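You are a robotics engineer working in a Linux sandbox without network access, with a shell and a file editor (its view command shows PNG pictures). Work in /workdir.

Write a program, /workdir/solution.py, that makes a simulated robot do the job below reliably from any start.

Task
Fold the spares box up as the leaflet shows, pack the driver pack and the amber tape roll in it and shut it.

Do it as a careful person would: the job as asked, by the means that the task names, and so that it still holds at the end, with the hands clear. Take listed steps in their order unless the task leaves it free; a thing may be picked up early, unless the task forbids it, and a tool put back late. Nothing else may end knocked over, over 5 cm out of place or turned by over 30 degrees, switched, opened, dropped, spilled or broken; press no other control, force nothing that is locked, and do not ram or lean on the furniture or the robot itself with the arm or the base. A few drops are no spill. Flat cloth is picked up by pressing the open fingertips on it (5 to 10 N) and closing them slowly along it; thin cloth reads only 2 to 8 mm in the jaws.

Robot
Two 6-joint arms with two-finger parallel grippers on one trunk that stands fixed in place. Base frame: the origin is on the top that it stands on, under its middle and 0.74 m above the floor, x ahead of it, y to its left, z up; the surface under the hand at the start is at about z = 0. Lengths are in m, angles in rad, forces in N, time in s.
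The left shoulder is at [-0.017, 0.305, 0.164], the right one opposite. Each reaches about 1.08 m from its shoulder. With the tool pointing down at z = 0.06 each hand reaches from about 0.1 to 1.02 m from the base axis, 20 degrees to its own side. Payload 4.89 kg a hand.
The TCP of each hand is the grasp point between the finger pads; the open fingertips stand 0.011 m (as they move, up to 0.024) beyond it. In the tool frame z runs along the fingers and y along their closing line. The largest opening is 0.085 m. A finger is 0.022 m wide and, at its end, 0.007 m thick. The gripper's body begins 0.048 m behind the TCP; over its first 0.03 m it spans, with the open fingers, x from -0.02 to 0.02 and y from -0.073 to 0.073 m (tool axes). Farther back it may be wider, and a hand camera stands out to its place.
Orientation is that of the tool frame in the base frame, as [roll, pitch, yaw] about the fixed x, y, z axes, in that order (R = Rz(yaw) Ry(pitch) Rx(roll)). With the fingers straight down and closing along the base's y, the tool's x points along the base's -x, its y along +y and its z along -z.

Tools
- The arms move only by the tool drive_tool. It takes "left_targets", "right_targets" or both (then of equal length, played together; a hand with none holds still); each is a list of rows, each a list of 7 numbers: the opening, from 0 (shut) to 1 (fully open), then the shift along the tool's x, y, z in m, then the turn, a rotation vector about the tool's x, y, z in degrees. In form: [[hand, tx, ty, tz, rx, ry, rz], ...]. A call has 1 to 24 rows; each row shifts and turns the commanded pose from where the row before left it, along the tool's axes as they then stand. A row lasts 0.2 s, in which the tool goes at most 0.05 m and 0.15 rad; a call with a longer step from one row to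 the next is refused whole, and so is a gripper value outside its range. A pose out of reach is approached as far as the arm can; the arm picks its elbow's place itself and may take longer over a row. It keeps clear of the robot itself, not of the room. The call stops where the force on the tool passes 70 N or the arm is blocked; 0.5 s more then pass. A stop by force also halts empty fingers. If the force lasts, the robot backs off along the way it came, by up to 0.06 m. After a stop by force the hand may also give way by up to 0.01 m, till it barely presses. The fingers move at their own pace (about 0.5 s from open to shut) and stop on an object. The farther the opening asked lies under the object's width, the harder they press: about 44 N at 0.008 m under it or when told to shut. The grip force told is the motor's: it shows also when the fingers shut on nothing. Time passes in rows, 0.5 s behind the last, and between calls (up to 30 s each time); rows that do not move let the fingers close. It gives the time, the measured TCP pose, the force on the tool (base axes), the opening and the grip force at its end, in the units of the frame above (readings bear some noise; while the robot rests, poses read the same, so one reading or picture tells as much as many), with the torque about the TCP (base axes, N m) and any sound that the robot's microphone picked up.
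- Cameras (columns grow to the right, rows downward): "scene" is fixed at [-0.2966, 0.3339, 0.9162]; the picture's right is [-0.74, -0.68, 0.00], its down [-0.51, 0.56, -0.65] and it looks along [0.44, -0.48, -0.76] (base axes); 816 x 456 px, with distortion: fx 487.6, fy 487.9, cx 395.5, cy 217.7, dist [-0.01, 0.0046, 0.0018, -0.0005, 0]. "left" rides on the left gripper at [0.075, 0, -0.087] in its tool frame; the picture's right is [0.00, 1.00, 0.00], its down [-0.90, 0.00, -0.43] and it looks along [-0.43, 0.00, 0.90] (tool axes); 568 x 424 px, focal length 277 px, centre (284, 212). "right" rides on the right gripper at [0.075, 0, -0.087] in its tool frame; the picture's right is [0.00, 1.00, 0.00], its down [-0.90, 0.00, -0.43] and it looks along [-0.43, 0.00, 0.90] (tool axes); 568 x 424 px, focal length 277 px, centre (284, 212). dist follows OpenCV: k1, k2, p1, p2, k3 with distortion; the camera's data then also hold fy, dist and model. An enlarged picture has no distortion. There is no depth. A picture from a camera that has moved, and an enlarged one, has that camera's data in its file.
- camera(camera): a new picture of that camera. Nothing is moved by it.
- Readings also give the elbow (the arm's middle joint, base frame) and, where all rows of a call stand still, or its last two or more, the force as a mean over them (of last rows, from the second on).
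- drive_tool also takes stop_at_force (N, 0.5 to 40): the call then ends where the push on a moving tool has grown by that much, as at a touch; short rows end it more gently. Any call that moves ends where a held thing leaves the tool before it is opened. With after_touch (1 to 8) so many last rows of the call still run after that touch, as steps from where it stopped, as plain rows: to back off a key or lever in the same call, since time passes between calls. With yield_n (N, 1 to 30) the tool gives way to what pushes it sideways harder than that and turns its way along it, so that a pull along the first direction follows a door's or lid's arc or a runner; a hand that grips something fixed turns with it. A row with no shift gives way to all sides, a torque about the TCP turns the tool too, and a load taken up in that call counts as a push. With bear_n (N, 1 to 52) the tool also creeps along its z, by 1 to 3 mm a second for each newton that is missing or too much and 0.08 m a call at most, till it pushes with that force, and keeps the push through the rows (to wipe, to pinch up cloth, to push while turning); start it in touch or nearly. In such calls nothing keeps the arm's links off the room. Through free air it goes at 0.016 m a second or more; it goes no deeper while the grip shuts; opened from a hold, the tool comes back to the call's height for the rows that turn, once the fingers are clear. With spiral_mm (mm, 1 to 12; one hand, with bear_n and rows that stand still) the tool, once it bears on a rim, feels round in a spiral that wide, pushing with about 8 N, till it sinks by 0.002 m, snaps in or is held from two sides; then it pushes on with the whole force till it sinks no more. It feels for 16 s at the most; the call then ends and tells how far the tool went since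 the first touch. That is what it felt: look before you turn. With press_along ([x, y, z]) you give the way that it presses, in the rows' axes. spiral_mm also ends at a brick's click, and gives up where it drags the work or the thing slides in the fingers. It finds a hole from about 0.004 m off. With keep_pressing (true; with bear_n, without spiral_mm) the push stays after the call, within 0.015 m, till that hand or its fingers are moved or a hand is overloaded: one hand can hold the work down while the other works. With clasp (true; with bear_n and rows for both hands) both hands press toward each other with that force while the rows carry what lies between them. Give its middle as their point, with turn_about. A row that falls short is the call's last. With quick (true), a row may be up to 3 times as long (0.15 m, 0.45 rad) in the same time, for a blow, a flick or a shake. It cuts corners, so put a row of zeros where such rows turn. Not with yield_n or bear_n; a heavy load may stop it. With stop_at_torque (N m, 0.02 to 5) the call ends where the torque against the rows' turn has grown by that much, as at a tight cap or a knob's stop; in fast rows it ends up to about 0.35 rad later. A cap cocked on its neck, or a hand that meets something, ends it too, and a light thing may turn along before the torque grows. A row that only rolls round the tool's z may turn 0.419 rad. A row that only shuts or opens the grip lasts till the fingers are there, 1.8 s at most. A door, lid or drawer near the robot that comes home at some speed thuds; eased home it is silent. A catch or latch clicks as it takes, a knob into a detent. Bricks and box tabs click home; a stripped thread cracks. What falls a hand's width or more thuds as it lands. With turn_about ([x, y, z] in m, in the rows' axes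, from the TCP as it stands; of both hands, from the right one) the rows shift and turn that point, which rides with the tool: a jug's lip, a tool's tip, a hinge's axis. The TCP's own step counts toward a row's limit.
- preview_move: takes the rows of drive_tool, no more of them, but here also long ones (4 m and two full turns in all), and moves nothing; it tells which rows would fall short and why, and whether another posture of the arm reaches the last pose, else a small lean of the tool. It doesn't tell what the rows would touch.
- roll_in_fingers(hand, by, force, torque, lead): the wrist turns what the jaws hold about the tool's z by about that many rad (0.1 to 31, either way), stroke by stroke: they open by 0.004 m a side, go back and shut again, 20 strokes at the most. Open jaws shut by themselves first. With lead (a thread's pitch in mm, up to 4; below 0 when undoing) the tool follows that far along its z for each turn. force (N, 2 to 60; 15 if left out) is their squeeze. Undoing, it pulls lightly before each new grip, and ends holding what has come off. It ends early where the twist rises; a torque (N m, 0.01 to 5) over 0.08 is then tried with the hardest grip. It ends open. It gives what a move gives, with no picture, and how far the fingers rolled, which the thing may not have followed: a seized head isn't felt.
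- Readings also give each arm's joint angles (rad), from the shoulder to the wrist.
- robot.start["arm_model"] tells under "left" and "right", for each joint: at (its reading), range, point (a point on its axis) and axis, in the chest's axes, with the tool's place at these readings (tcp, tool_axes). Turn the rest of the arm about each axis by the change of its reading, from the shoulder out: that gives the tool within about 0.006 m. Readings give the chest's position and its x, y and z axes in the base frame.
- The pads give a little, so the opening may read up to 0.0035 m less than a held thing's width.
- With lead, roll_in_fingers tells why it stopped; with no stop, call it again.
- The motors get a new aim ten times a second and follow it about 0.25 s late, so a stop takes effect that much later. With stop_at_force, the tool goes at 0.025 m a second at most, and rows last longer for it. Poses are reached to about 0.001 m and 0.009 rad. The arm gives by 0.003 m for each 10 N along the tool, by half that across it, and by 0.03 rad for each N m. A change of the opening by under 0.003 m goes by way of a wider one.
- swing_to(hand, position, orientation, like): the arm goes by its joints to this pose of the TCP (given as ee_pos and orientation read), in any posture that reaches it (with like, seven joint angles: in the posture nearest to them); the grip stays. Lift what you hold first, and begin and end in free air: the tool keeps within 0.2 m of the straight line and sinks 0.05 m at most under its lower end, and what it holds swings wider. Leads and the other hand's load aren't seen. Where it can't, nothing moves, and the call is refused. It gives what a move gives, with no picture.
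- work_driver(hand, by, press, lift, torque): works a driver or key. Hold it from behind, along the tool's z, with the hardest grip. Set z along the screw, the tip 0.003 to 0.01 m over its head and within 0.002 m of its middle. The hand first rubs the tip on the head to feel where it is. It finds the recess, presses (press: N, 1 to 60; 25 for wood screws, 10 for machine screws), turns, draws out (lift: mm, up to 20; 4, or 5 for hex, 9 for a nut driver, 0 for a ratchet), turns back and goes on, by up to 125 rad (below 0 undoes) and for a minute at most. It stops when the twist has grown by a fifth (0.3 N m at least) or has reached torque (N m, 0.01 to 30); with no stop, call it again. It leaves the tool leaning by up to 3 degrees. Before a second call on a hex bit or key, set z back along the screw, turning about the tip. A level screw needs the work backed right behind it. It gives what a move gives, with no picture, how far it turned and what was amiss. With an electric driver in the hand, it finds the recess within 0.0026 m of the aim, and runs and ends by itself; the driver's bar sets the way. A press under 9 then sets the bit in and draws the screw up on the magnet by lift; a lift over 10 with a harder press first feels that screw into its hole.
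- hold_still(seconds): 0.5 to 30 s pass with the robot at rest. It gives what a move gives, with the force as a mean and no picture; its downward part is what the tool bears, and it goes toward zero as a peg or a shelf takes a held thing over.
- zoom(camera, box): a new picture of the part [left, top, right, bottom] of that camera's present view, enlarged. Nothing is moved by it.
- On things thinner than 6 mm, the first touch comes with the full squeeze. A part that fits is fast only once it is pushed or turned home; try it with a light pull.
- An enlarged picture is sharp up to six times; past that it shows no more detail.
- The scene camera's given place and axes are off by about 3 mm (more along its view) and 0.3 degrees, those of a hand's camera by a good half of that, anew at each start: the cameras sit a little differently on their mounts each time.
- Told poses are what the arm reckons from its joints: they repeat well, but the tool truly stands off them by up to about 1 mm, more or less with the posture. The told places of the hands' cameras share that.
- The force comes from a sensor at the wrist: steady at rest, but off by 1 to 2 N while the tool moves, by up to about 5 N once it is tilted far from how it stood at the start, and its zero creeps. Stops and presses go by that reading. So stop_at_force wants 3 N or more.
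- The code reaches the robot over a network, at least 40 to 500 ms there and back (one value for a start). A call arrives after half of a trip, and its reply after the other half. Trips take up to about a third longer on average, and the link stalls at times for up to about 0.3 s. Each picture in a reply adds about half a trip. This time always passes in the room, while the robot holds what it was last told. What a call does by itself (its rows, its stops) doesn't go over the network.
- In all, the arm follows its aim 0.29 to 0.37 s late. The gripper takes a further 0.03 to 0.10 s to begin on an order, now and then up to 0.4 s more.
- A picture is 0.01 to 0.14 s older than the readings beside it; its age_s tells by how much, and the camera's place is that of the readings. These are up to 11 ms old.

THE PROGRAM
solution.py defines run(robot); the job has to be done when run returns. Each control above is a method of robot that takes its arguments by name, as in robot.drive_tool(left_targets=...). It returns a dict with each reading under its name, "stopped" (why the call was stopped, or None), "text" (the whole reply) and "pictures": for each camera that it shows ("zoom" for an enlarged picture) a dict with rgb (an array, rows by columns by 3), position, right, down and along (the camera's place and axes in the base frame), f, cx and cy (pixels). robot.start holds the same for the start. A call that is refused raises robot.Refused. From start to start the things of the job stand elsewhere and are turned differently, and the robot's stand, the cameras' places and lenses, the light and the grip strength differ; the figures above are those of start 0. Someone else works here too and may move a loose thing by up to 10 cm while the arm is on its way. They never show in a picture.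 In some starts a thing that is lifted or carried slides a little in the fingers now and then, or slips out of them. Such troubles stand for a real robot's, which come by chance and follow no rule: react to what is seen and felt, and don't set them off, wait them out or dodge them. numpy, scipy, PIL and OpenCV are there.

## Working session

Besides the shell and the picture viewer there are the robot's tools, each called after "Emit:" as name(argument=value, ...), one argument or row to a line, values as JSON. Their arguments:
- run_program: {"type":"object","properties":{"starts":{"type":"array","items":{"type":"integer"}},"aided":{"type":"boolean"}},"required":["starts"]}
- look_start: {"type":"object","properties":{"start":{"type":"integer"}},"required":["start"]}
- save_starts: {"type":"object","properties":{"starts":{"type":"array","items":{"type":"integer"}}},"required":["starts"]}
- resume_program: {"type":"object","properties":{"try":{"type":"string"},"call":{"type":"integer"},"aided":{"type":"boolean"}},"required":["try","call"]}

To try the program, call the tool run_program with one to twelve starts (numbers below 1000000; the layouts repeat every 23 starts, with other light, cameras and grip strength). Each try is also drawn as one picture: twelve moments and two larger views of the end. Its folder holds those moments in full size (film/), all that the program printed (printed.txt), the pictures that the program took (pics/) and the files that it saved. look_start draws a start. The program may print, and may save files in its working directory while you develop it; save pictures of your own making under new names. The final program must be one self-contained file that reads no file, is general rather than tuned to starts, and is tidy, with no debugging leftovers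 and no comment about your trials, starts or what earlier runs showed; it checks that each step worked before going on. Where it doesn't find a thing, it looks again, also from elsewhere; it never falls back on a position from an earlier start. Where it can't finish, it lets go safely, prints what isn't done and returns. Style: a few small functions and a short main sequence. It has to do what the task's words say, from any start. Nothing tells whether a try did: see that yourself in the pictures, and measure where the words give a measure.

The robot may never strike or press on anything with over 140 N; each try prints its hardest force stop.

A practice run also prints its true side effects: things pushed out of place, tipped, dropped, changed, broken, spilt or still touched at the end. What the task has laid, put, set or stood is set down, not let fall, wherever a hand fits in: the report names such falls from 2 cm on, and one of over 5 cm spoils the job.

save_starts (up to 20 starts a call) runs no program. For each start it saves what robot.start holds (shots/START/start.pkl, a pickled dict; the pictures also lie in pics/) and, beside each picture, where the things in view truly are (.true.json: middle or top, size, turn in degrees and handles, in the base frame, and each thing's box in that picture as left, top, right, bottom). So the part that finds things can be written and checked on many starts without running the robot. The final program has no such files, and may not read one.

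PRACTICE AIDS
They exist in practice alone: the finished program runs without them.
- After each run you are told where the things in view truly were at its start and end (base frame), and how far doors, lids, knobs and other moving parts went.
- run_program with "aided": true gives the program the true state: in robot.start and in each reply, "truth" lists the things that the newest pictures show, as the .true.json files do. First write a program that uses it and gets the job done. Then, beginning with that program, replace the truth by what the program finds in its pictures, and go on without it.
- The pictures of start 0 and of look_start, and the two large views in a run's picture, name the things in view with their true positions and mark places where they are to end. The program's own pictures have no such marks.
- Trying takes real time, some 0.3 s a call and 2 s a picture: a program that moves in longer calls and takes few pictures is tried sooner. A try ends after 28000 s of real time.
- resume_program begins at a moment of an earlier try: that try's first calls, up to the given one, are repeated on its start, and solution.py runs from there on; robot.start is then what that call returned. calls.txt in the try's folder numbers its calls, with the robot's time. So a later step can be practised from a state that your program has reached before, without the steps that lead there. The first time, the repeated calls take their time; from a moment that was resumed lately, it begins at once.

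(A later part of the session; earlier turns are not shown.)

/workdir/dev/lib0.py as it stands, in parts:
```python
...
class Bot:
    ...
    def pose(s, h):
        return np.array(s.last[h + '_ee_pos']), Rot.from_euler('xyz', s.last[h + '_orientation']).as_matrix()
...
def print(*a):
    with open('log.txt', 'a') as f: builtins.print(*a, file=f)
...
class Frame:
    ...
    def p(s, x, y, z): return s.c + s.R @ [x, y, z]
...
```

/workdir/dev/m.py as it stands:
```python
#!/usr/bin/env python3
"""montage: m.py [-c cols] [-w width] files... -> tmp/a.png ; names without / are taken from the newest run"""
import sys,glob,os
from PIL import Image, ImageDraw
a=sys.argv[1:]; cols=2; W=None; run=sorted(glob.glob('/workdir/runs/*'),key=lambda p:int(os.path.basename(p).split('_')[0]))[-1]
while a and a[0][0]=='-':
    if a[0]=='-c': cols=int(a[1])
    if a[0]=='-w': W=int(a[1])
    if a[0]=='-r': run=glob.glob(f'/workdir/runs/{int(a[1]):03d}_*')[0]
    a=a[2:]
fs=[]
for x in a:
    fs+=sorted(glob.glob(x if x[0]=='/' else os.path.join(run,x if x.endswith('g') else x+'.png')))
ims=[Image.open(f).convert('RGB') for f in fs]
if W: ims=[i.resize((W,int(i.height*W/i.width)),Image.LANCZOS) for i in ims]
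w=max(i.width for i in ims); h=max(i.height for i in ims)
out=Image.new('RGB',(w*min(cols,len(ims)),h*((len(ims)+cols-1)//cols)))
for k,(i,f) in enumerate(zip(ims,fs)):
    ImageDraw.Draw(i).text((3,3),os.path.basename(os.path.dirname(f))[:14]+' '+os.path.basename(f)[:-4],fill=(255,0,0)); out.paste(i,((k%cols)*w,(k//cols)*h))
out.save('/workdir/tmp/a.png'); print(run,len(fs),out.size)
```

View /workdir/tmp/a.png

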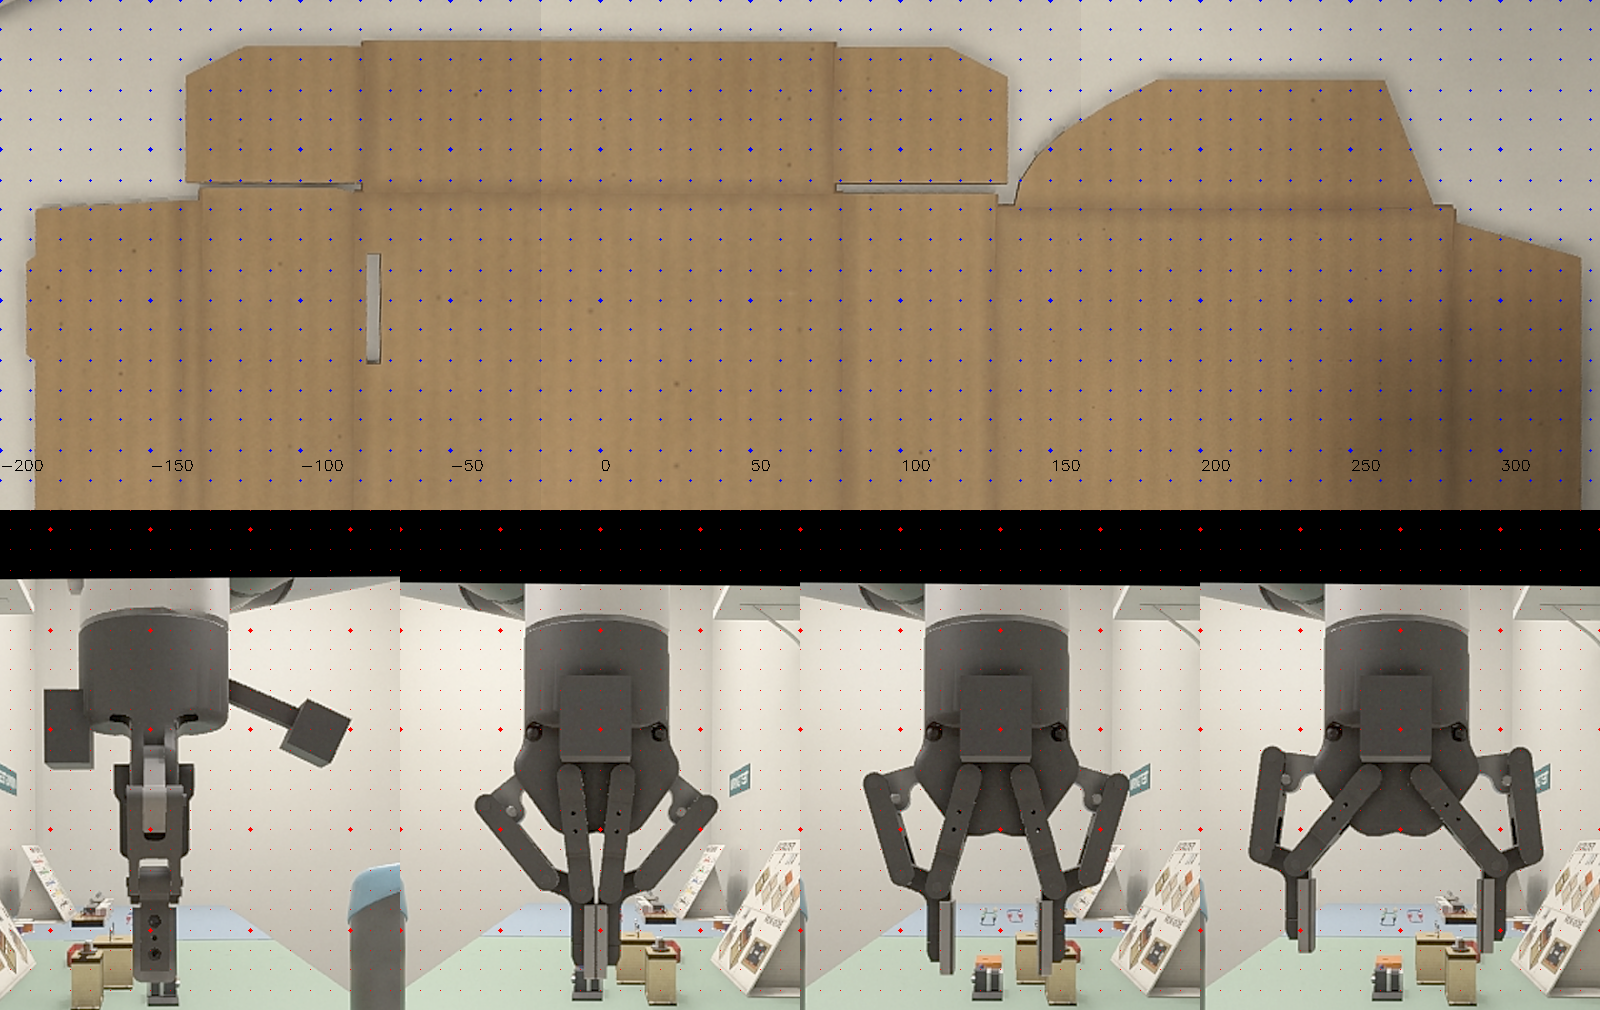

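```bash
cd /workdir; mkdir -p src; cat > src/a_geom.py <<'E'
"""Fold the spares box, pack the driver pack and the amber tape roll in it, and shut it."""
import itertools

import cv2
import numpy as np
from scipy import ndimage, optimize
from scipy.spatial.transform import Rotation

HANDS = ("left", "right")
X, Y, Z = np.eye(3)


class Failed(Exception):
    """A step could not be done."""


# ---------------------------------------------------------------- geometry

def turn(axis, degrees):
    return Rotation.from_rotvec(np.radians(degrees) * np.asarray(axis, float)).as_matrix()


def heading(degrees):
    return np.array([np.cos(np.radians(degrees)), np.sin(np.radians(degrees)), 0.0])


def down(yaw, lean=0.0, toward=0.0):
    """Tool axes: fingers down, camera on the side `yaw`, wrist leaning by `lean` to `toward`."""
    return turn(heading(toward + 90), lean) @ turn(Z, yaw) @ np.diag([1.0, -1.0, -1.0])


def place(pose, points):
    """Base-frame places of points given in the frame pose = (x, y, yaw) on the table."""
    return np.asarray(points, float) @ turn(Z, pose[2]).T + [pose[0], pose[1], 0.0]


def local(pose, points):
    return (np.asarray(points, float) - [pose[0], pose[1], 0.0]) @ turn(Z, pose[2])


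def wrap(degrees):
    return (degrees + 180.0) % 360.0 - 180.0


def other(hand):
    return HANDS[hand == "left"]


# ---------------------------------------------------------------- the arms

ARM_FOOT = np.array([0.06, -0.42, 0.164])       # right arm; the left one is its mirror image
UPPER, FORE, SIDESTEP, WRIST, TOOL = 0.425, 0.392, 0.134, 0.1, 0.242
JOINT_LOW = np.array([-2.93, -1.62, 0.25, -1.11, 0.25, -3.0])
JOINT_HIGH = np.array([2.93, 1.92, 2.80, 4.72, 2.89, 3.0])
MIRROR = {"left": np.array([1.0, -1.0, 1.0]), "right": np.ones(3)}
FULL_OPEN, FINGER_WIDE, FINGER_THICK = 0.085, 0.022, 0.007


def tip_depth(gap):
    """How far the fingertips stand beyond the TCP at this opening."""
    return np.interp(gap, [0, 0.013, 0.026, 0.038, 0.051, 0.064, 0.075, 0.085],
                     [0.0233, 0.0237, 0.0233, 0.0222, 0.0203, 0.0174, 0.0141, 0.0104])


def joints_for(hand, p, R):
    """Elbow-up joint angles for (arrays of) tool poses; NaN where there are none."""
    m = MIRROR[hand]
    tx, tz = R[..., 0] * m, R[..., 2] * m
    w = p * m - TOOL * tz - ARM_FOOT
    with np.errstate(invalid="ignore"):
        pan = np.arctan2(w[..., 1], w[..., 0]) - np.arcsin(SIDESTEP / np.hypot(w[..., 0], w[..., 1]))
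        out = np.stack([np.cos(pan), np.sin(pan), 0 * pan], -1)
        side = np.cross(Z, out)
        link = np.cross(tz, side)
        link /= np.linalg.norm(link, axis=-1, keepdims=True)
        w = w - WRIST * link
        far, high = (w * out).sum(-1), w[..., 2]
        elbow = np.arccos((far ** 2 + high ** 2 - UPPER ** 2 - FORE ** 2) / (2 * UPPER * FORE))
        lift = np.arctan2(far, high) - np.arctan2(FORE * np.sin(elbow), UPPER + FORE * np.cos(elbow))
        pitch = lift + elbow + np.arctan2(link[..., 2], (link * out).sum(-1))
        roll = np.arctan2((np.cross(tx, link) * tz).sum(-1), -(tx * link).sum(-1))
        q = np.stack([pan, lift, elbow, pitch, np.arccos((tz * side).sum(-1)), roll], -1)
        return np.where(((q > JOINT_LOW) & (q < JOINT_HIGH)).all(-1, keepdims=True), q, np.nan)


def skeleton(hand, q):
    """Shoulder, elbow, wrist, sideways axis, wrist link, TCP and tool axes at joint angles q."""
    pan, lift, elbow, pitch, bend, roll = (q[..., i, None] for i in range(6))
    out = np.cos(pan) * X + np.sin(pan) * Y
    side = np.cross(Z, out)
    knee = ARM_FOOT + UPPER * (np.sin(lift) * out + np.cos(lift) * Z)
    wrist = knee + FORE * (np.sin(lift + elbow) * out + np.cos(lift + elbow) * Z)
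    link = np.cos(pitch - lift - elbow) * out + np.sin(pitch - lift - elbow) * Z
    tz = np.cos(bend) * side + np.sin(bend) * np.cross(side, link)
    tx = -np.cos(roll) * link - np.sin(roll) * np.cross(tz, link)
    tcp = wrist + SIDESTEP * side + WRIST * link + TOOL * tz
    m = MIRROR[hand]
    axes = np.stack([tx * m, np.cross(tz * m, tx * m), tz * m], -1)
    return (ARM_FOOT + 0 * knee) * m, knee * m, wrist * m, side * m, link * m, tcp * m, axes


def chain(a, b, radius, count):
    """Spheres (x, y, z, radius) from a to b."""
    share = np.linspace(0, 1, count)[:, None]
    centres = np.asarray(a)[..., None, :] * (1 - share) + np.asarray(b)[..., None, :] * share
    return np.concatenate([centres, np.full_like(centres[..., :1], radius)], -1)


def gripper_spheres(gap):
    """The gripper with its camera, in the tool frame."""
    half, tip = gap / 2, tip_depth(gap)
    spheres = [[0, 0, -0.072, 0.028], [0.083, 0, -0.099, 0.023], [0.055, 0, -0.115, 0.012],
               [-0.038, 0, -0.1, 0.027]]
    for s in (-1, 1):
        spheres += [[0, s * (half + 0.004), tip - 0.01, 0.012], [0, s * (half + 0.006), tip - 0.028, 0.012],
                    [0, s * (half + 0.018), tip - 0.052, 0.018], [0, s * (0.034 + half * 0.6), tip - 0.072, 0.02],
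                    [0, s * (0.046 + half * 0.25), tip - 0.092, 0.021]]
    return np.array(spheres)


def arm_spheres(hand, q, gap):
    foot, knee, wrist, side, link, tcp, axes = skeleton(hand, q)
    hub, tz, grip = wrist + SIDESTEP * side, axes[..., 2], gripper_spheres(gap)
    centres = tcp[..., None, :] + grip[:, :3] @ np.swapaxes(axes, -1, -2)
    return np.concatenate([
        chain(foot - 0.13 * Z, foot + 0.01 * Z, 0.074, 3),
        chain(foot + 0.08 * side, foot + 0.15 * side, 0.068, 2),
        chain(foot + 0.138 * side, knee + 0.138 * side, 0.055, 10)[..., 1:-1, :],
        chain(knee + 0.15 * side, knee + 0.015 * side, 0.066, 3),
        chain(knee + 0.007 * side, wrist + 0.007 * side, 0.045, 10)[..., 1:-1, :],
        chain(wrist - 0.01 * side, hub, 0.045, 4),
        chain(hub - 0.02 * link, hub + 0.06 * link, 0.045, 3),
        chain(tcp - 0.26 * tz, tcp - 0.12 * tz, 0.043, 6),
        np.concatenate([centres, np.broadcast_to(grip[:, 3:], centres[..., :1].shape)], -1)], -2)


TRUNK_LINKS, HAND_LINKS = slice(0, 13), slice(26, None)
MAST = np.concatenate([chain([-0.01, 0, 0.025], [-0.01, 0, 0.03], 0.048, 1),
                       chain([0.02, 0, 0.072], [-0.06, 0, 0.072], 0.034, 4),
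                       chain([-0.02, 0, 0.1], [-0.14, 0, 0.8], 0.024, 26)])
E
cat > tmp/k.py <<'E'
import sys,pickle,json; sys.path.insert(0,'src')
from a_geom import *
def proj(p,X_):
    d=X_-np.array(p['position']); z=d@p['along']; x=d@p['right']/z; y=d@p['down']/z
    k=p.get('dist',[0]*5); r=x*x+y*y; s=1+k[0]*r+k[1]*r*r
    return np.stack([p['cx']+p['f']*(x*s+2*k[2]*x*y+k[3]*(r+2*x*x)),p['cy']+p.get('fy',p['f'])*(y*s+k[2]*(r+2*y*y)+2*k[3]*x*y)],-1),z
ims=[]
for s in (18,8,6,12):
    d=pickle.load(open(f'shots/{s}/start.pkl','rb')); p=d['pictures']['scene']; im=p['rgb'].copy()
    S=[MAST]
    for h in HANDS:
        R=Rotation.from_euler('xyz',d[h+'_orientation']).as_matrix(); q=joints_for(h,np.array(d[h+'_ee_pos']),R)
        sk=skeleton(h,q); print(q.round(3),d[h+'_joint angles'],np.abs(sk[5]-d[h+'_ee_pos']).max().round(5),np.abs(sk[6]-R).max().round(5)); S.append(arm_spheres(h,q,0.085))
    S=np.concatenate(S); uv,z=proj(p,S[:,:3])
    for (u,v),zz,r in zip(uv,z,S[:,3]):
        if zz>0.1 and abs(u)<3000 and abs(v)<3000: cv2.circle(im,(int(u),int(v)),int(p['f']*r/zz),(255,0,0),1)
    for t in json.load(open(f'shots/{s}/pics/000_scene.true.json'))['things']:
        if t['name']=='box leaflet':
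            P=place((*t['centre'][:2],t['yaw']),[[-.21,-.0965,0],[.21,-.0965,0],[.21,.043,.265],[-.21,.043,.265]])
            cv2.polylines(im,[proj(p,P)[0].astype('i4')],True,(0,0,255))
    ims.append(im)
cv2.imwrite('tmp/a.png',np.vstack([np.hstack(ims[:2]),np.hstack(ims[2:])])[:,:,::-1])
E
python3 tmp/k.py
```

```text
[-1.292 -0.201  1.852  1.654  1.572 -1.294] [-1.293, -0.201, 0.0, 1.85, 1.653, 1.573, -1.293] 0.0 0.0
[0.574 0.22  1.485 1.705 1.57  0.573] [0.574, 0.22, 0.0, 1.485, 1.707, 1.571, 0.574] 0.0 0.0
[0.391 0.251 1.489 1.741 1.571 0.39 ] [0.391, 0.251, 0.0, 1.491, 1.742, 1.571, 0.391] 0.0 0.0
[-2.360e-01 -1.000e-03  1.711e+00  1.708e+00  1.571e+00 -2.350e-01] [-0.236, -0.002, 0.0, 1.712, 1.709, 1.571, -0.236] 0.0 0.0
[0.435 0.289 1.285 1.575 1.57  0.436] [0.436, 0.29, 0.0, 1.285, 1.574, 1.571, 0.436] 0.0 0.0
[-0.546 -0.055  1.721  1.666  1.571 -0.545] [-0.546, -0.056, 0.0, 1.723, 1.667, 1.571, -0.546] 0.0 0.0
[-1.618 -0.242  1.868  1.627  1.571 -1.619] [-1.618, -0.241, 0.0, 1.868, 1.627, 1.571, -1.618] 0.0 0.0
[0.596 0.247 1.483 1.732 1.572 0.595] [0.597, 0.248, 0.0, 1.482, 1.731, 1.571, 0.595] 0.0 0.0
```

View /workdir/tmp/a.png

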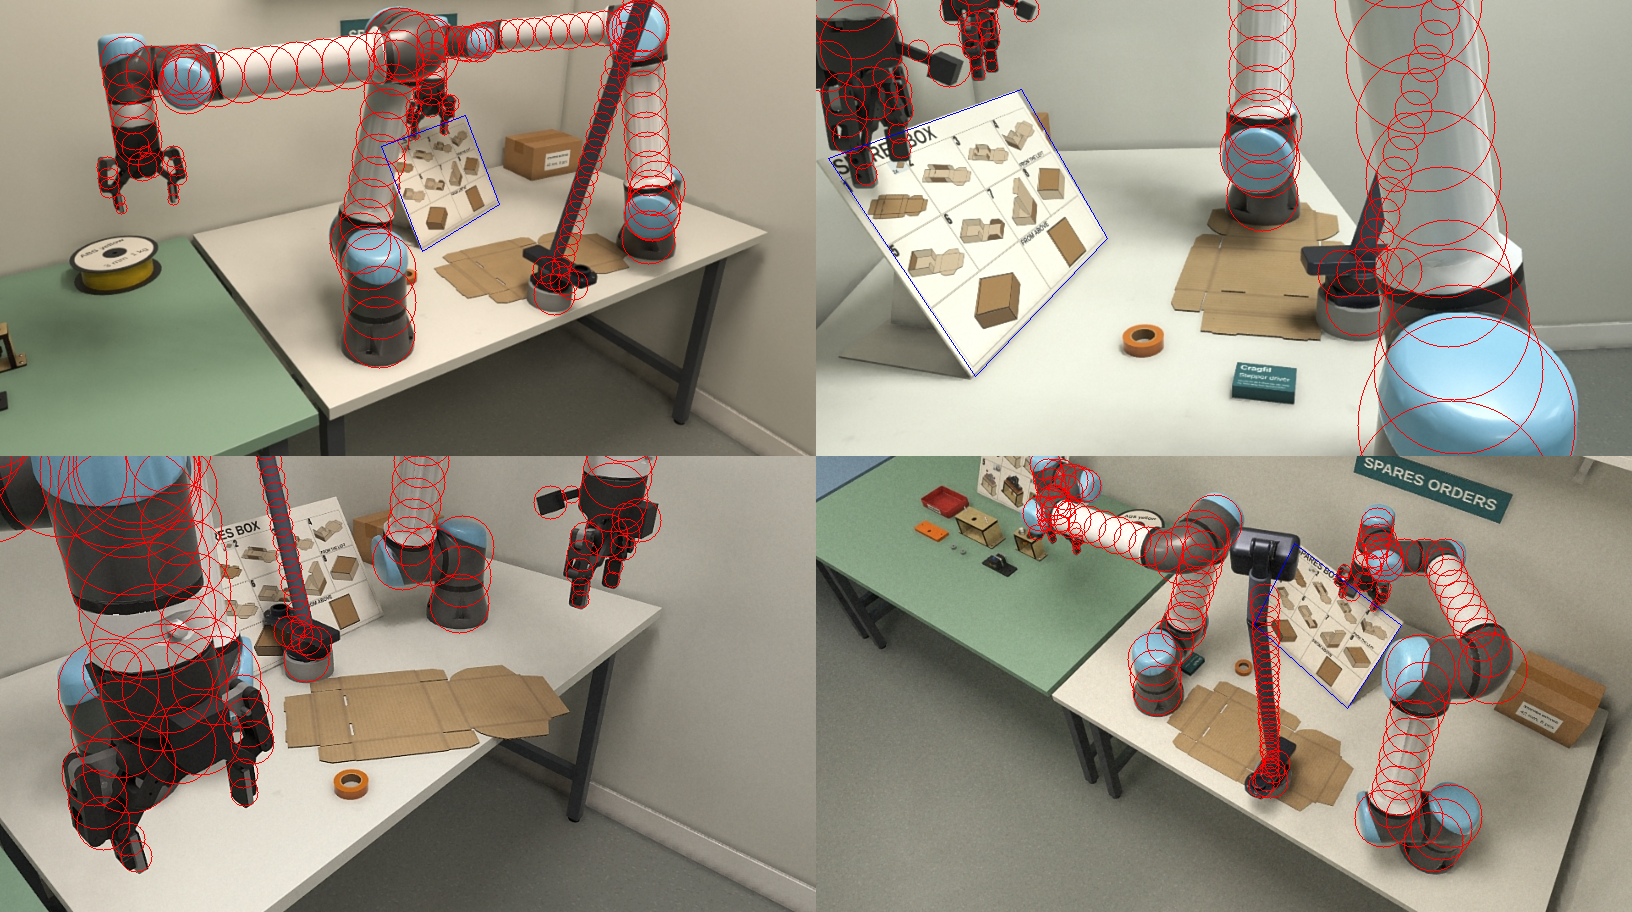

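```bash
cd /workdir; sed -i 's/chain(\[0.02, 0, 0.072\]/chain([0.028, 0, 0.072]/' src/a_geom.py; sed -i 's/^from scipy.spatial.transform/from scipy.spatial.distance import cdist\nfrom scipy.spatial.transform/' src/a_geom.py
cat > src/b_box.py <<'E'


# ---------------------------------------------------------------- the blank
# Its frame: origin under the middle of the floor panel, y toward the lid. Outlines are in mm.

CARD = 0.003


def both_halves(half):
    return half + [(-x, y) for x, y in reversed(half)]


def cut_blank():
    """name -> (parent, a point of the crease, the way from it into the panel, outline)."""
    panels = {
        "floor": (None, (0, 0), Y, both_halves([(86.3, -81.7), (86.3, 81.7)])),
        "front": ("floor", (0, -81.7), -Y, both_halves([(87.8, -132.6), (87.8, -81.7)])),
        "rim": ("front", (0, -132.6), -Y, both_halves([(84, -139.4), (84, -132.6)])),
        "inner": ("rim", (0, -139.4), -Y, both_halves(
            [(30, -187.5), (32, -190.5), (63, -190.5), (65, -187.5), (81, -187.5), (84, -139.4)])),
        "back": ("floor", (0, 81.7), Y, both_halves([(86.3, 81.7), (86.3, 132.6)])),
        "lid": ("back", (0, 132.6), Y, both_halves([(82.2, 132.6), (82.2, 285.6)])),
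        "flap": ("lid", (0, 285.6), Y, both_halves([(76.5, 285.6), (64.7, 327.6)]))}
    for s, mark in ((-1, "-"), (1, "+")):
        wing = [(82.2, 138.2), (91, 140), (100, 146), (110, 157), (118, 171), (124, 186), (124, 262), (82.2, 278.5)]
        side = [(86.3, -78.8), (137.2, -78.8), (137.2, 78.8), (86.3, 78.8)]
        ear = [(89.3, 78.8), (135.3, 78.8), (135.3, 117), (125, 137), (89.3, 137)]
        panels["wing" + mark] = ("lid", (s * 82.2, 222), s * X, [(s * x, y) for x, y in wing])
        panels["side" + mark] = ("floor", (s * 86.3, 0), s * X, [(s * x, y) for x, y in side])
        for e, end in ((-1, "front ear"), (1, "back ear")):
            panels[end + mark] = ("side" + mark, (s * 112, e * 78.3), e * Y, [(s * x, e * y) for x, y in ear])
    lay = lambda mm: np.c_[np.reshape(mm, (-1, 2)) / 1000, np.full(np.size(mm) // 2, CARD / 2)]
    return {name: (parent, lay(crease)[0], way, lay(outline)) for name, (parent, crease, way, outline) in panels.items()}


PANELS = cut_blank()


def panel_frame(name, folds):
    """Turn and shift that take a panel from the flat blank to where the folds (degrees) put it."""
    parent, crease, way, _ = PANELS[name]
    if parent is None:
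        return np.eye(3), np.zeros(3)
    R, t = panel_frame(parent, folds)
    if not folds.get(name):
        return R, t
    bend = turn(np.cross(way, Z), folds[name])
    return R @ bend, t + R @ (crease - bend @ crease)


def folded(name, folds, points=None):
    R, t = panel_frame(name, folds)
    return (PANELS[name][3] if points is None else points) @ R.T + t


def panel_points(name, spacing=0.018):
    outline = PANELS[name][3]
    low, high = outline.min(0), outline.max(0)
    xs, ys = (np.linspace(low[i], high[i], 2 + int((high[i] - low[i]) / spacing)) for i in (0, 1))
    return np.array([[x, y, CARD / 2] for x in xs for y in ys])


def box_spheres(pose, folds, skip=()):
    """The raised panels as small spheres."""
    points = np.concatenate([folded(name, folds, panel_points(name)) for name in PANELS if name not in skip])
    points = place(pose, points[points[:, 2] > 0.012])
    return np.c_[points, np.full(len(points), 0.002)]
E
cat > src/c_motion.py <<'E'


# ---------------------------------------------------------------- clearance

LEAFLET_HALF, LEAFLET_TOP = 0.21, np.array([0.147, 0.265])     # from the middle of its lower edge
LEAFLET_DEEP = 0.195


def gaps(spheres, obstacles):
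    """Least distance to the obstacles for each set (last but one axis) of spheres."""
    if not len(obstacles):
        return np.full(spheres.shape[:-2], 1.0)
    flat = spheres.reshape(-1, 4)
    apart = (cdist(flat[:, :3], obstacles[:, :3]) - obstacles[:, 3]).min(1) - flat[:, 3]
    return apart.reshape(spheres.shape[:-1]).min(-1)


def leaflet_gaps(spheres, leaflet):
    if leaflet is None:
        return np.full(spheres.shape[:-2], 1.0)
    x, y, z = np.moveaxis(local(leaflet, spheres[..., :3]), -1, 0)
    up = np.clip((y * LEAFLET_TOP[0] + z * LEAFLET_TOP[1]) / (LEAFLET_TOP @ LEAFLET_TOP), 0, 1)
    face = np.hypot(y - up * LEAFLET_TOP[0], z - up * LEAFLET_TOP[1])
    prop = np.hypot(np.maximum(y - LEAFLET_DEEP, 0), np.maximum(z - LEAFLET_TOP[1], 0))
    across = np.where(y * LEAFLET_TOP[1] > np.minimum(z, LEAFLET_TOP[1]) * LEAFLET_TOP[0], prop, face)
    return (np.hypot(across, np.maximum(abs(x) - LEAFLET_HALF, 0)) - spheres[..., 3]).min(-1)


def room_gaps(spheres, leaflet):
    """Clearance of an arm from the mast, the leaflet, the table and its own trunk."""
    hand, trunk = spheres[..., HAND_LINKS, None, :], spheres[..., None, TRUNK_LINKS, :]
    own = (np.linalg.norm(hand[..., :3] - trunk[..., :3], axis=-1) - hand[..., 3] - trunk[..., 3]).min((-1, -2))
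    moving = spheres[..., 5:, :]
    table = (moving[..., :-10, 2] - moving[..., :-10, 3]).min(-1)
    return np.minimum.reduce([own, table, gaps(moving, MAST), leaflet_gaps(moving, leaflet)])


def poses_spheres(hand, poses):
    """Spheres of the arm at each of these poses; None if one is out of reach."""
    q = joints_for(hand, np.array([p for p, _, _ in poses]), np.array([R for _, R, _ in poses]))
    if np.isnan(q).any() or (len(q) > 1 and abs(np.diff(q[:, 5])).max() > np.pi):
        return None
    return arm_spheres(hand, q, max(gap for _, _, gap in poses))


def shifted(pose, by, gap=None):
    return pose[0] + by, pose[1], pose[2] if gap is None else gap


# ---------------------------------------------------------------- motion

class Rig:
    """The robot, its commanded poses (position, axes, opening) and what is known to be around it."""

    def __init__(self, robot):
        self.robot, self.reading = robot, robot.start
        self.aim = {hand: (*self.measured(hand), min(self.opening(hand), FULL_OPEN)) for hand in HANDS}
        self.leaflet = self.box = self.holder = None
        self.folds, self.items = {}, {}
        self.random = np.random.default_rng(0)

    def measured(self, hand):
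        turned = Rotation.from_euler("xyz", self.reading[hand + "_orientation"])
        return np.array(self.reading[hand + "_ee_pos"]), turned.as_matrix()

    def opening(self, hand):
        return self.reading[hand + "_opening"]

    def force(self, hand):
        return np.array(self.reading[hand + "_contact_force"])

    def joints(self, hand):
        return np.delete(self.reading[hand + "_joint angles"], 2)

    def spheres(self, hand):
        return arm_spheres(hand, self.joints(hand), self.aim[hand][2])

    def drive(self, hand, path, step=0.045, swing=0.14, **options):
        """Takes the hand through the poses. Returns why it was stopped, or None."""
        todo = fine_steps([self.aim[hand]] + list(path), step, swing)
        while todo:
            now, todo = todo[:24], todo[24:]
            rows = [row_between(a, b) for a, b in zip([self.aim[hand]] + now, now)]
            self.reading = self.robot.drive_tool(**{hand + "_targets": rows}, **options)
            self.aim[hand] = now[-1]
            if self.reading["stopped"]:
                for each in HANDS:
                    self.aim[each] = (*self.measured(each), self.aim[each][2])
                return self.reading["stopped"]
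        return None

    def obstacles(self):
        things = [[[*pose[:2], 0.0, 0.045]] for pose in self.items.values()]
        return np.concatenate([np.zeros((0, 4)), *things] + ([box_spheres(self.box, self.folds)] if self.box is not None else []))

    def route(self, hand, goal):
        """Joint angles along a clear way to the goal, or None."""
        start, end = joints_for(hand, *self.aim[hand][:2]), joints_for(hand, *goal[:2])
        start = self.joints(hand) if np.isnan(start).any() else start
        if np.isnan(end).any():
            return None
        things, mate = self.obstacles(), self.spheres(other(hand))

        def clearance(q):
            spheres = arm_spheres(hand, q, goal[2])
            low = spheres[..., -10:, 2].min(-1) - 0.02
            return np.minimum.reduce([room_gaps(spheres, self.leaflet), gaps(spheres, mate),
                                      gaps(spheres[..., 20:, :], things), low])

        at_ends = clearance(np.array([start, end]))
        for stops in self.detours(hand, goal, start, end):
            corners = np.array([start, *stops, end])
            if np.isnan(corners).any():
                continue
            q = np.concatenate([np.linspace(a, b, 2 + int(abs(b - a).max() / 0.05))[1:] for a, b in zip(corners, corners[1:])])
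            need = np.minimum.reduce([np.full(len(q), 0.025)] + [
                gap - 0.003 + 0.03 * abs(q - edge).max(1) for gap, edge in zip(at_ends, (start, end))])
            if (clearance(q[::5]) >= need[::5]).all() and (clearance(q) >= need).all():
                return q
        return None

    def detours(self, hand, goal, start, end):
        yield []
        over = lambda pose, z: joints_for(hand, np.r_[pose[0][:2], max(z, pose[0][2])], pose[1])
        for z in (0.13, 0.18, 0.25, 0.33):
            yield [over(self.aim[hand], z), over(goal, z)]
        for spread in np.linspace(0.1, 0.7, 200):
            z = self.random.uniform(0.1, 0.35)
            a, b = over(self.aim[hand], z), over(goal, z)
            a, b = np.where(np.isnan(a), start, a), np.where(np.isnan(b), end, b)
            middle = (a + b) / 2 + spread * self.random.normal(size=6) * [1, 0.7, 0.7, 0, 0, 0]
            middle[3] = middle[1] + middle[2]
            middle = np.clip(middle, JOINT_LOW, JOINT_HIGH)
            yield [a, np.r_[middle[:5], a[5]], np.r_[middle[:5], b[5]], b]

    def travel(self, hand, goal):
        """Goes to the goal through free air."""
        q = self.route(hand, goal)
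        if q is None:
            raise Failed(f"the {hand} arm has no clear way")
        tcp, axes = skeleton(hand, q)[5:]
        stop = self.drive(hand, thinned([self.aim[hand]] + [(p, R, goal[2]) for p, R in zip(tcp, axes)]))
        if stop or np.linalg.norm(self.measured(hand)[0] - goal[0]) > 0.008:
            raise Failed(f"the {hand} arm was held up: {stop}")


def angle_between(a, b):
    return Rotation.from_matrix(a[1].T @ b[1]).as_rotvec()


def row_between(a, b):
    row = [np.clip(b[2] / FULL_OPEN, 0, 1), *a[1].T @ (b[0] - a[0]), *np.degrees(angle_between(a, b))]
    return [float(value) for value in row]


def fine_steps(path, step, swing):
    steps = []
    for a, b in zip(path, path[1:]):
        spin = angle_between(a, b)
        count = int(np.ceil(max(np.linalg.norm(b[0] - a[0]) / step, np.linalg.norm(spin) / swing, 1)))
        for share in np.arange(1, count + 1) / count:
            steps.append((a[0] + share * (b[0] - a[0]), a[1] @ Rotation.from_rotvec(share * spin).as_matrix(), b[2]))
    return steps


def thinned(path):
    """Leaves out the poses that one row can skip."""
    kept = [path[0]]
    for pose, following in zip(path[1:], path[2:]):
        if np.linalg.norm(following[0] - kept[-1][0]) > 0.045 or np.linalg.norm(angle_between(kept[-1], following)) > 0.14:
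            kept.append(pose)
    return kept[1:] + [path[-1]]
E
cat > src/e_strokes.py <<'E'


# ---------------------------------------------------------------- strokes
# A stroke is a list of legs (poses in the blank's frame, metres a row).

HOVER = 0.085


def touch_pose(point, R, push, gap=0.0):
    """The pose that puts the fingertips' foremost corner or edge along `push` at the point."""
    ahead = R.T @ push
    ahead = np.where(abs(ahead) > 0.05, np.sign(ahead), 0)
    corner = [ahead[0] * FINGER_WIDE / 2, ahead[1] * (gap / 2 + FINGER_THICK), tip_depth(gap)]
    return point - R @ corner, R, gap


def above(pose, height=HOVER):
    return shifted(pose, max(height + tip_depth(pose[2]) - pose[0][2], 0) * Z)


def arc(crease, way, radius, degrees):
    return crease + radius * (np.cos(np.radians(degrees)) * way + np.sin(np.radians(degrees)) * Z)


def pry_stroke(crease, way, length, R, squeeze, upto):
    """Pushes on a flat panel's edge and takes it up by friction, so that it stays off the table."""
    at = lambda point: touch_pose(point - 0.0008 * Z, R, -way)
    outside = at(crease + (length + 0.006) * way)
    rise = [at(arc(crease, way, length - squeeze, a)) for a in np.linspace(0, upto, 7)]
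    return [([above(outside), shifted(outside, 0.008 * Z)], 0.04), ([outside, outside, rise[0]] + rise, 0.005),
            ([at(crease + (length + 0.006) * way + 0.8 * length * Z)], 0.012)]


def crease_stroke(crease, way, length, R, start, upto):
    """Catches a panel that stands at `start` by its edge and folds it over to `upto`."""
    reach = 0.01

    def at(a):
        face = CARD / 2 * (np.sin(np.radians(a)) * way - np.cos(np.radians(a)) * Z)
        tip = arc(crease, way, length - 0.002, a) - reach * Z if a < 90 else arc(crease, way, length - reach - 0.002, a)
        return touch_pose(np.maximum(tip + face, [-1, -1, 0.003]), R, -way)

    outside = touch_pose(crease + (length + 0.006) * way + 0.003 * Z, R, -way)
    over = [at(a) for a in np.linspace(start, upto, 2 + int((upto - start) / 12))]
    back = [shifted(at(a), 0.004 * way) for a in np.linspace(upto - 20, sprung(upto) - 8, 4)]
    return [([outside], 0.03), (over + [over[-1]], 0.01), (back + [above(shifted(back[-1], 0.008 * way))], 0.03)]


def sprung(degrees):
    """Where a crease comes to rest after it was folded this far."""
    return max(0.6 * (degrees - 15), 0)


def fold_strokes(name, upto, places):
    """Ways to fold a flat panel over, with the finger at one of these places along its edge."""
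    _, crease, way, outline = PANELS[name]
    length = ((outline - crease) @ way).max()
    for along, flip in itertools.product(places, (0, 180)):
        R, at = down(np.degrees(np.arctan2(way[1], way[0])) + flip), crease + along * abs(np.cross(way, Z))
        yield pry_stroke(at, way, length, R, 0.007, 55) + crease_stroke(at, way, length, R, 22, upto)


def ear_strokes(name, folds, upto):
    """Ways to swing an ear in round the end of its raised side wall."""
    _, crease, way, _ = PANELS[name]
    corners = np.array([[x * 0.011, y * 0.012, z] for x in (-1, 1) for y in (-1, 1) for z in (-0.006, -0.022)])
    for yaw in range(0, 360, 45):
        R, path = down(yaw), []
        for a in [-18, *np.linspace(5, upto, 12), upto, upto - 35, sprung(upto) + 10, sprung(upto) - 20]:
            frame, shift = panel_frame(name, {**folds, name: a})
            outward = -frame[:, 2]
            spot = frame @ (crease + 0.036 * way) + shift
            depth = CARD / 2 - (corners @ R.T @ outward).min()
            flat = outward * [1, 1, 0]
            path.append((spot + depth * flat / (flat @ flat) + tip_depth(0) * Z, R, 0.0))
        yield [([above(path[0]), path[0]], 0.04), (path[1:-3], 0.016), (path[-3:] + [above(path[-1])], 0.04)]


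def in_base(box, poses):
    spin = turn(Z, box[2])
    return [(spin @ p + [box[0], box[1], 0.0], spin @ R, gap) for p, R, gap in poses]


def hold_poses(spots):
    """Ways to stand the shut fingers on these spots of card."""
    leans = [(0, 0)] + [(22, toward) for toward in range(0, 360, 45)]
    poses = []
    for (x, y), (lean, toward), yaw in itertools.product(spots, leans, range(0, 360, 90)):
        poses.append(touch_pose(np.array([x, y, CARD]), down(toward + yaw, lean, toward), -Z))
    return poses


def key_poses(stroke):
    poses = [pose for leg, _ in stroke for pose in leg]
    ends = [leg[-1] for leg, _ in stroke]
    return [poses[0]] + ends + poses[3::5]


def plan_fold(rig, box, strokes, holds, things, enough=0.025):
    """The clearest pairing of a stroke by one hand with a hold by the other: (clearance, hand, stroke, hold)."""
    best, best_score = (-1.0, None, None, None), -1.0
    holds = in_base(box, holds)
    for hand in HANDS:
        mate = other(hand)
        q = joints_for(mate, np.array([p for p, _, _ in holds]), np.array([R for _, R, _ in holds]))
        usable = np.flatnonzero(~np.isnan(q[:, 0]))
        if not len(usable):
            continue
        standing = arm_spheres(mate, q[usable], 0.0)
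        free = np.minimum(room_gaps(standing, rig.leaflet), gaps(standing[:, -16:], things) + 0.017)
        effort = abs(q[usable] - rig.joints(mate)).sum(1)
        for stroke in strokes:
            keys = in_base(box, key_poses(stroke))
            moving = poses_spheres(hand, keys)
            if moving is None:
                continue
            clear = np.minimum(free, room_gaps(moving, rig.leaflet).min())
            cost = 0.0012 * (effort + abs(joints_for(hand, *keys[0][:2]) - rig.joints(hand)).sum())
            hopeful = np.flatnonzero(np.minimum(clear, enough) - cost > best_score)
            if not len(hopeful):
                continue
            clear = np.minimum(clear[hopeful], gaps(standing[hopeful, 16:], moving[:, 16:].reshape(-1, 4)))
            score = np.minimum(clear, enough) - cost[hopeful]
            if score.max() > best_score:
                best_score = score.max()
                best = (clear[score.argmax()], hand, stroke, holds[usable[hopeful[score.argmax()]]])
    return best
E
cat > dev/dbg.py <<'E'


# ---- development aids
import builtins, time, pickle
from PIL import Image
np.set_printoptions(precision=4, suppress=True, linewidth=200)
def print(*a):
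    with open('log.txt', 'a') as f: builtins.print(*a, file=f)
TRUTH = {}
NAMES = {'side-':'left side','side+':'right side','front ear-':'left front ear','front ear+':'right front ear','back ear-':'left back ear','back ear+':'right back ear','front':'front wall','rim':'wall top','inner':'inner wall','back':'back wall','lid':'lid','wing-':'left lid wing','wing+':'right lid wing','flap':'lid flap'}
SHORT = dict(zip(NAMES,'S- S+ FE- FE+ BE- BE+ FR RIM IN BK LID W- W+ FL'.split()))
def note(rep):
    for t in TRUTH.values(): t['old']=1
    for t in rep.get('truth') or []: TRUTH[t['name']] = dict(t)
    return rep
def true_folds():
    return {k: TRUTH['spares box '+n]['now'] for k, n in NAMES.items() if 'spares box '+n in TRUTH}
def true_box():
    t = TRUTH['spares box']; return np.array([*t['centre'][:2], t['yaw']])
def true_leaflet():
    t = TRUTH.get('box leaflet')
    return None if t is None else np.array([*place((*t['centre'][:2], t['yaw']), [0, -0.0965, 0])[:2], t['yaw']])
LASTF={}
def peek(rig, cam, tag='', save=None, full=False):
    rep = note(rig.robot.camera(camera=cam))
    if save: Image.fromarray(rep['pictures'][cam]['rgb']).save(save + '.png')
    if 'spares box' in TRUTH:
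        f=true_folds()
        print(f'   <{tag}>', *true_box(), TRUTH['spares box']['tilt'] or '', ' '.join(f"{SHORT[k]}={v:.0f}{'?' if TRUTH['spares box '+NAMES[k]].get('old') else ''}" for k, v in f.items() if full or abs(v-LASTF.get(k,0)) > 0.9))
        LASTF.update({k:v for k,v in f.items() if full or abs(v-LASTF.get(k,0))>0.9})
    return rep['pictures'][cam]
def closeup(rig, name, pt=(0,0,0.03), size=0.16):
    p=rig.robot.start['pictures'].get('scene') or rig.robot.camera(camera='scene')['pictures']['scene']
    d=place(rig.box,pt)-np.array(p['position']); z=d@p['along']; u=p['cx']+p['f']*(d@p['right'])/z; v=p['cy']+p['f']*(d@p['down'])/z; r=p['f']*size/z
    rep=note(rig.robot.zoom(camera='scene',box=[int(max(0,u-1.3*r)),int(max(0,v-r*.75)),int(min(815,u+1.3*r)),int(min(455,v+r*.75))]))
    Image.fromarray(rep['pictures']['zoom']['rgb']).save(name+'.png')
def show(rig, tag=''):
    out = f"[{tag}] t={rig.reading['t']:.0f}"
    Q = turn(Z, -rig.box[2]) if rig.box is not None else np.eye(3); f = lambda v: ','.join(f'{x:.1f}' for x in v)
    for h in HANDS:
        out += f" {h[0].upper()} e={f(Q @ (rig.measured(h)[0] - rig.aim[h][0]) * 1000)} F={f(Q @ rig.force(h))}"
    extra=[l for l in rig.reading['text'].split('\n') if not l.startswith(('left_','right_','t:','chest','left joints','right joints'))]
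    print(out, *extra)
E
cat > dev/x1.py <<'E'
def let_go(rig):
    if rig.holder:
        hand, rig.holder = rig.holder[0], None
        p, R, gap = rig.aim[hand]
        rig.drive(hand, [shifted(rig.aim[hand], 0.02*Z), shifted(rig.aim[hand], 0.02*Z - 0.08 * R[:, 2])])
def hold(rig, hand, pose, press=0.011):
    if rig.holder and rig.holder[0]==hand and np.linalg.norm(rig.holder[1][0]-pose[0])<0.008 and np.linalg.norm(angle_between(rig.holder[1],pose))<0.1: return
    let_go(rig)
    hov=shifted(pose, 0.01*Z-0.08*pose[1][:,2])
    if gaps(poses_spheres(hand,[hov,pose]),rig.spheres(other(hand))).min()<0.02 or rig.route(hand,hov) is None: park(rig,other(hand))
    rig.travel(hand, hov)
    rig.drive(hand, [shifted(pose,0.01*Z), shifted(pose,0.002*Z), shifted(pose,-0.002*Z), shifted(pose,-0.007*Z), shifted(pose,-press*Z)])
    rig.holder=(hand,pose)
def park(rig,hand):
    rig.travel(hand,(np.array([0.3,-0.25,0.33])*MIRROR[hand],down(180),0.0))
def fold(rig,name,strokes,spots,apex,dbg=True,press=0.011):
    t0=time.time()
    things=np.concatenate([box_spheres(rig.box,rig.folds),box_spheres(rig.box,{**rig.folds,**apex})])
    c,hand,stroke,pose=plan_fold(rig,rig.box,list(strokes),hold_poses(spots),things)
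    print('##',name,hand,round(c,3),local(rig.box,pose[0]),round(time.time()-t0,1))
    hold(rig,other(hand),pose,press)
    rig.travel(hand,in_base(rig.box,stroke[0][0])[0])
    for i,(leg,step) in enumerate(stroke):
        rig.drive(hand,in_base(rig.box,leg),step)
        if i==len(stroke)-2 or dbg>1: show(rig,i); peek(rig,hand,'apex')
    peek(rig,hand,'rest',save=name); rig.folds=true_folds(); 
def begin(robot):
    rig=Rig(robot); note(robot.start); 
    for c in ('scene','left','right'): peek(rig,c)
    rig.box=true_box(); rig.leaflet=true_leaflet(); rig.folds=true_folds()
    return rig
E
cat > dev/e6.py <<'E'
def run(robot):
    rig=begin(robot)
    for h in HANDS: rig.drive(h,[above(rig.aim[h],0.35)])
    for h in HANDS: park(rig,h)
    for s,m in ((-1,'-'),(1,'+')):
        fold(rig,'side'+m,fold_strokes('side'+m,138,(-0.02,0.02)),[(-s*0.055,0),(-s*0.035,0)],{'side'+m:138})
    for e,end in ((-1,'front ear'),(1,'back ear')):
        for s,m in ((1,'+'),(-1,'-')):
            up=150 if s>0 else 165
            fold(rig,end+m,ear_strokes(end+m,rig.folds,up),[(0,-e*0.06),(-s*0.03,-e*0.04),(0,-e*0.11)],{end+m:up})
    let_go(rig)
    for h in HANDS: park(rig,h)
    closeup(rig,'z'); peek(rig,'left',full=True)
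E
cat > dev/b <<'E'
#!/bin/bash
cd /workdir; cat src/*.py dev/dbg.py $(for x in "$@"; do echo dev/$x.py; done) > solution.py; python3 -m py_compile solution.py
E
chmod +x dev/b; dev/b x1 e6
```

```text
(no output)
```

Emit:
run_program(
  starts=[4],
  aided=true,
)

```text
start 4: the program ran to its end; ended at 114 s after 69 calls; force stops 0; side effects: none; picture: runs/013_start4/film.png
truly, at the start (base frame, m): spares box middle [0.248, -0.04, 0.002], turned 160.0 degrees; spares box inside top [0.248, -0.042, 0.003], turned 160.0 degrees; amber tape roll middle [0.004, 0.179, 0.008], turned 50.0 degrees; box leaflet middle [0.564, -0.037, 0.133], turned -85.0 degrees; spares box left front ear middle [0.39, 0.022, 0.002], turned to -0.0 degrees (shut 90.0, open 0.0); spares box left side middle [0.354, -0.079, 0.002], turned to 0.0 degrees (shut 90.0, open 0.0); spares box left back ear middle [0.317, -0.179, 0.002], turned to 0.0 degrees (shut 90.0, open 0.0); spares box front wall middle [0.285, 0.06, 0.002], turned to -0.0 degrees (shut 90.0, open 0.0); spares box wall top middle [0.295, 0.087, 0.002], turned to -0.0 degrees (shut 90.0, open 0.0); spares box inner wall middle [0.305, 0.114, 0.002], turned to -0.0 degrees (shut 90.0, open 0.0); spares box left lid wing middle [0.271, -0.275, 0.002], turned to 0.0 degrees (shut 90.0, open 0.0); spares box back wall middle [0.211, -0.141, 0.002], turned to -0.0 degrees (shut 90.0, open 0.0)
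truly, at the end (base frame, m): spares box middle [0.252, -0.041, 0.002], turned 160.0 degrees; driver pack middle [0.224, 0.221, 0.009], turned 68.0 degrees; spares box inside top [0.251, -0.043, 0.003], turned 160.0 degrees; amber tape roll middle [0.004, 0.179, 0.008], turned 50.0 degrees; spares box left back ear middle [0.294, -0.144, 0.038], turned to 80.9 degrees (shut 90.0, open 0.0); spares box left lid wing middle [0.275, -0.275, 0.002], turned to 0.0 degrees (shut 90.0, open 0.0); spares box lid middle [0.181, -0.238, 0.002], turned to 0.1 degrees (shut 90.0, open 0.0); spares box inner wall middle [0.308, 0.114, 0.002], turned to -0.0 degrees (shut 90.0, open 0.0); spares box left side middle [0.345, -0.075, 0.024], turned to 59.9 degrees (shut 90.0, open 0.0); spares box back wall middle [0.215, -0.142, 0.002], turned to -0.1 degrees (shut 90.0, open 0.0); spares box right front ear middle [0.211, 0.064, 0.038], turned to 76.2 degrees (shut 90.0, open 0.0); spares box right back ear middle [0.153, -0.094, 0.038], turned to 79.0 degrees (shut 90.0, open 0.0); spares box wall top middle [0.298, 0.087, 0.002], turned to 0.8 degrees (shut 90.0, open 0.0); spares box lid flap middle [0.148, -0.329, 0.002], turned to 0.0 degrees (shut 90.0, open 0.0); spares box front wall middle [0.288, 0.06, 0.002], turned to 0.0 degrees (shut 90.0, open 0.0); spares box left front ear middle [0.349, 0.011, 0.038], turned to 81.9 degrees (shut 90.0, open 0.0)
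truly, parts that move: spares box left front ear turns from 90 (shut) to 0 (open) degrees: -0 at the start, -0 to 157.3 on the way, 81.9 at the end; spares box left side turns from 90 (shut) to 0 (open) degrees: 0 at the start, 0 to 133.9 on the way, 59.9 at the end; spares box left back ear turns from 90 (shut) to 0 (open) degrees: 0 at the start, -0.1 to 155.8 on the way, 80.9 at the end; spares box front wall turns from 90 (shut) to 0 (open) degrees: -0 at the start, -0.1 to 0.1 on the way, 0 at the end; spares box wall top turns from 90 (shut) to 0 (open) degrees: -0 at the start, -0 to 0.8 on the way, 0.8 at the end; spares box inner wall turns from 90 (shut) to 0 (open) degrees: -0 at the start, -0 to -0 on the way, -0 at the end; spares box left lid wing turns from 90 (shut) to 0 (open) degrees: 0 at the start, 0 to 0 on the way, 0 at the end; spares box back wall turns from 90 (shut) to 0 (open) degrees: -0 at the start, -0.3 to 0.2 on the way, -0.1 at the end
```

```bash
cd /workdir; dev/l
```

```text
## /workdir/runs/013_start4
   <> 0.248 -0.04 160.0  
   <> 0.248 -0.04 160.0  
   <> 0.248 -0.04 160.0  
## side- right 0.032 [0.0566 0.0016 0.0272] 0.1
[4] t=31 L e=0.9,0.8,8.7 F=7.7,-2.7,24.8 R e=-1.0,0.3,1.6 F=-2.9,0.0,2.7
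   <apex> 0.247 -0.041 160.0  S-=134
   <rest> 0.247 -0.041 160.0  S-=69
## side+ left 0.015 [-0.0335  0.      0.0287] 0.0
[4] t=52 L e=0.7,-0.0,1.9 F=1.8,-1.1,3.3 R e=-4.4,-0.9,10.5 F=-5.7,3.9,29.2
   <apex> 0.251 -0.041 160.0  S+=132
   <rest> 0.251 -0.041 160.0  S+=69
## front ear+ left 0.048 [-0.0285  0.04    0.0287] 0.0
[1] t=66 L e=0.4,0.1,0.3 F=-0.6,-1.0,0.4 R e=-0.1,0.0,10.6 F=4.8,5.9,34.9
   <apex> 0.251 -0.041 160.0  S+=65 FE+=148
   <rest> 0.251 -0.041 160.0  S+=62 FE+=76
## front ear- left 0.035 [0.0015 0.11   0.0287] 0.1
[1] t=80 L e=1.0,0.3,0.7 F=0.5,-0.3,0.1 R e=-0.7,0.2,10.5 F=6.9,5.6,37.2
   <apex> 0.251 -0.041 160.0  S-=63 FE-=157
   <rest> 0.251 -0.041 160.0  FE-=82
## back ear+ right 0.033 [ 0.0015 -0.11    0.0287] 0.0
[1] t=94 L e=0.2,0.1,10.6 F=8.2,-1.8,34.3 R e=-0.5,0.3,0.1 F=-1.1,0.8,0.6
   <apex> 0.251 -0.041 160.0  BE+=152
   <rest> 0.251 -0.041 160.0  S+=61 BE+=79
## back ear- right 0.033 [ 0.0015 -0.11    0.0287] 0.1
[1] t=103 L e=0.0,0.3,10.6 F=7.5,-1.8,34.4 R e=-0.7,0.7,-0.0 F=0.3,0.6,0.6
   <apex> 0.252 -0.041 160.0  S-=62 BE-=156
   <rest> 0.252 -0.041 160.0  S-=60 BE-=81
   <> 0.252 -0.041 160.0  S-=60 S+=61? FE-=82 FE+=76 BE-=81 BE+=79 FR=0 RIM=1 IN=-0 BK=-0 LID=0 W-=0 W+=0? FL=0
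```

```bash
cd /workdir; dev/m.py -c 2 -w 600 z 'back ear-'; tail -3 runs/013_start4/calls.txt
```

```text
/workdir/runs/013_start4 2 (1200, 447)
67 113.4 s drive_tool
68 113.6 s zoom
69 114.1 s camera
```

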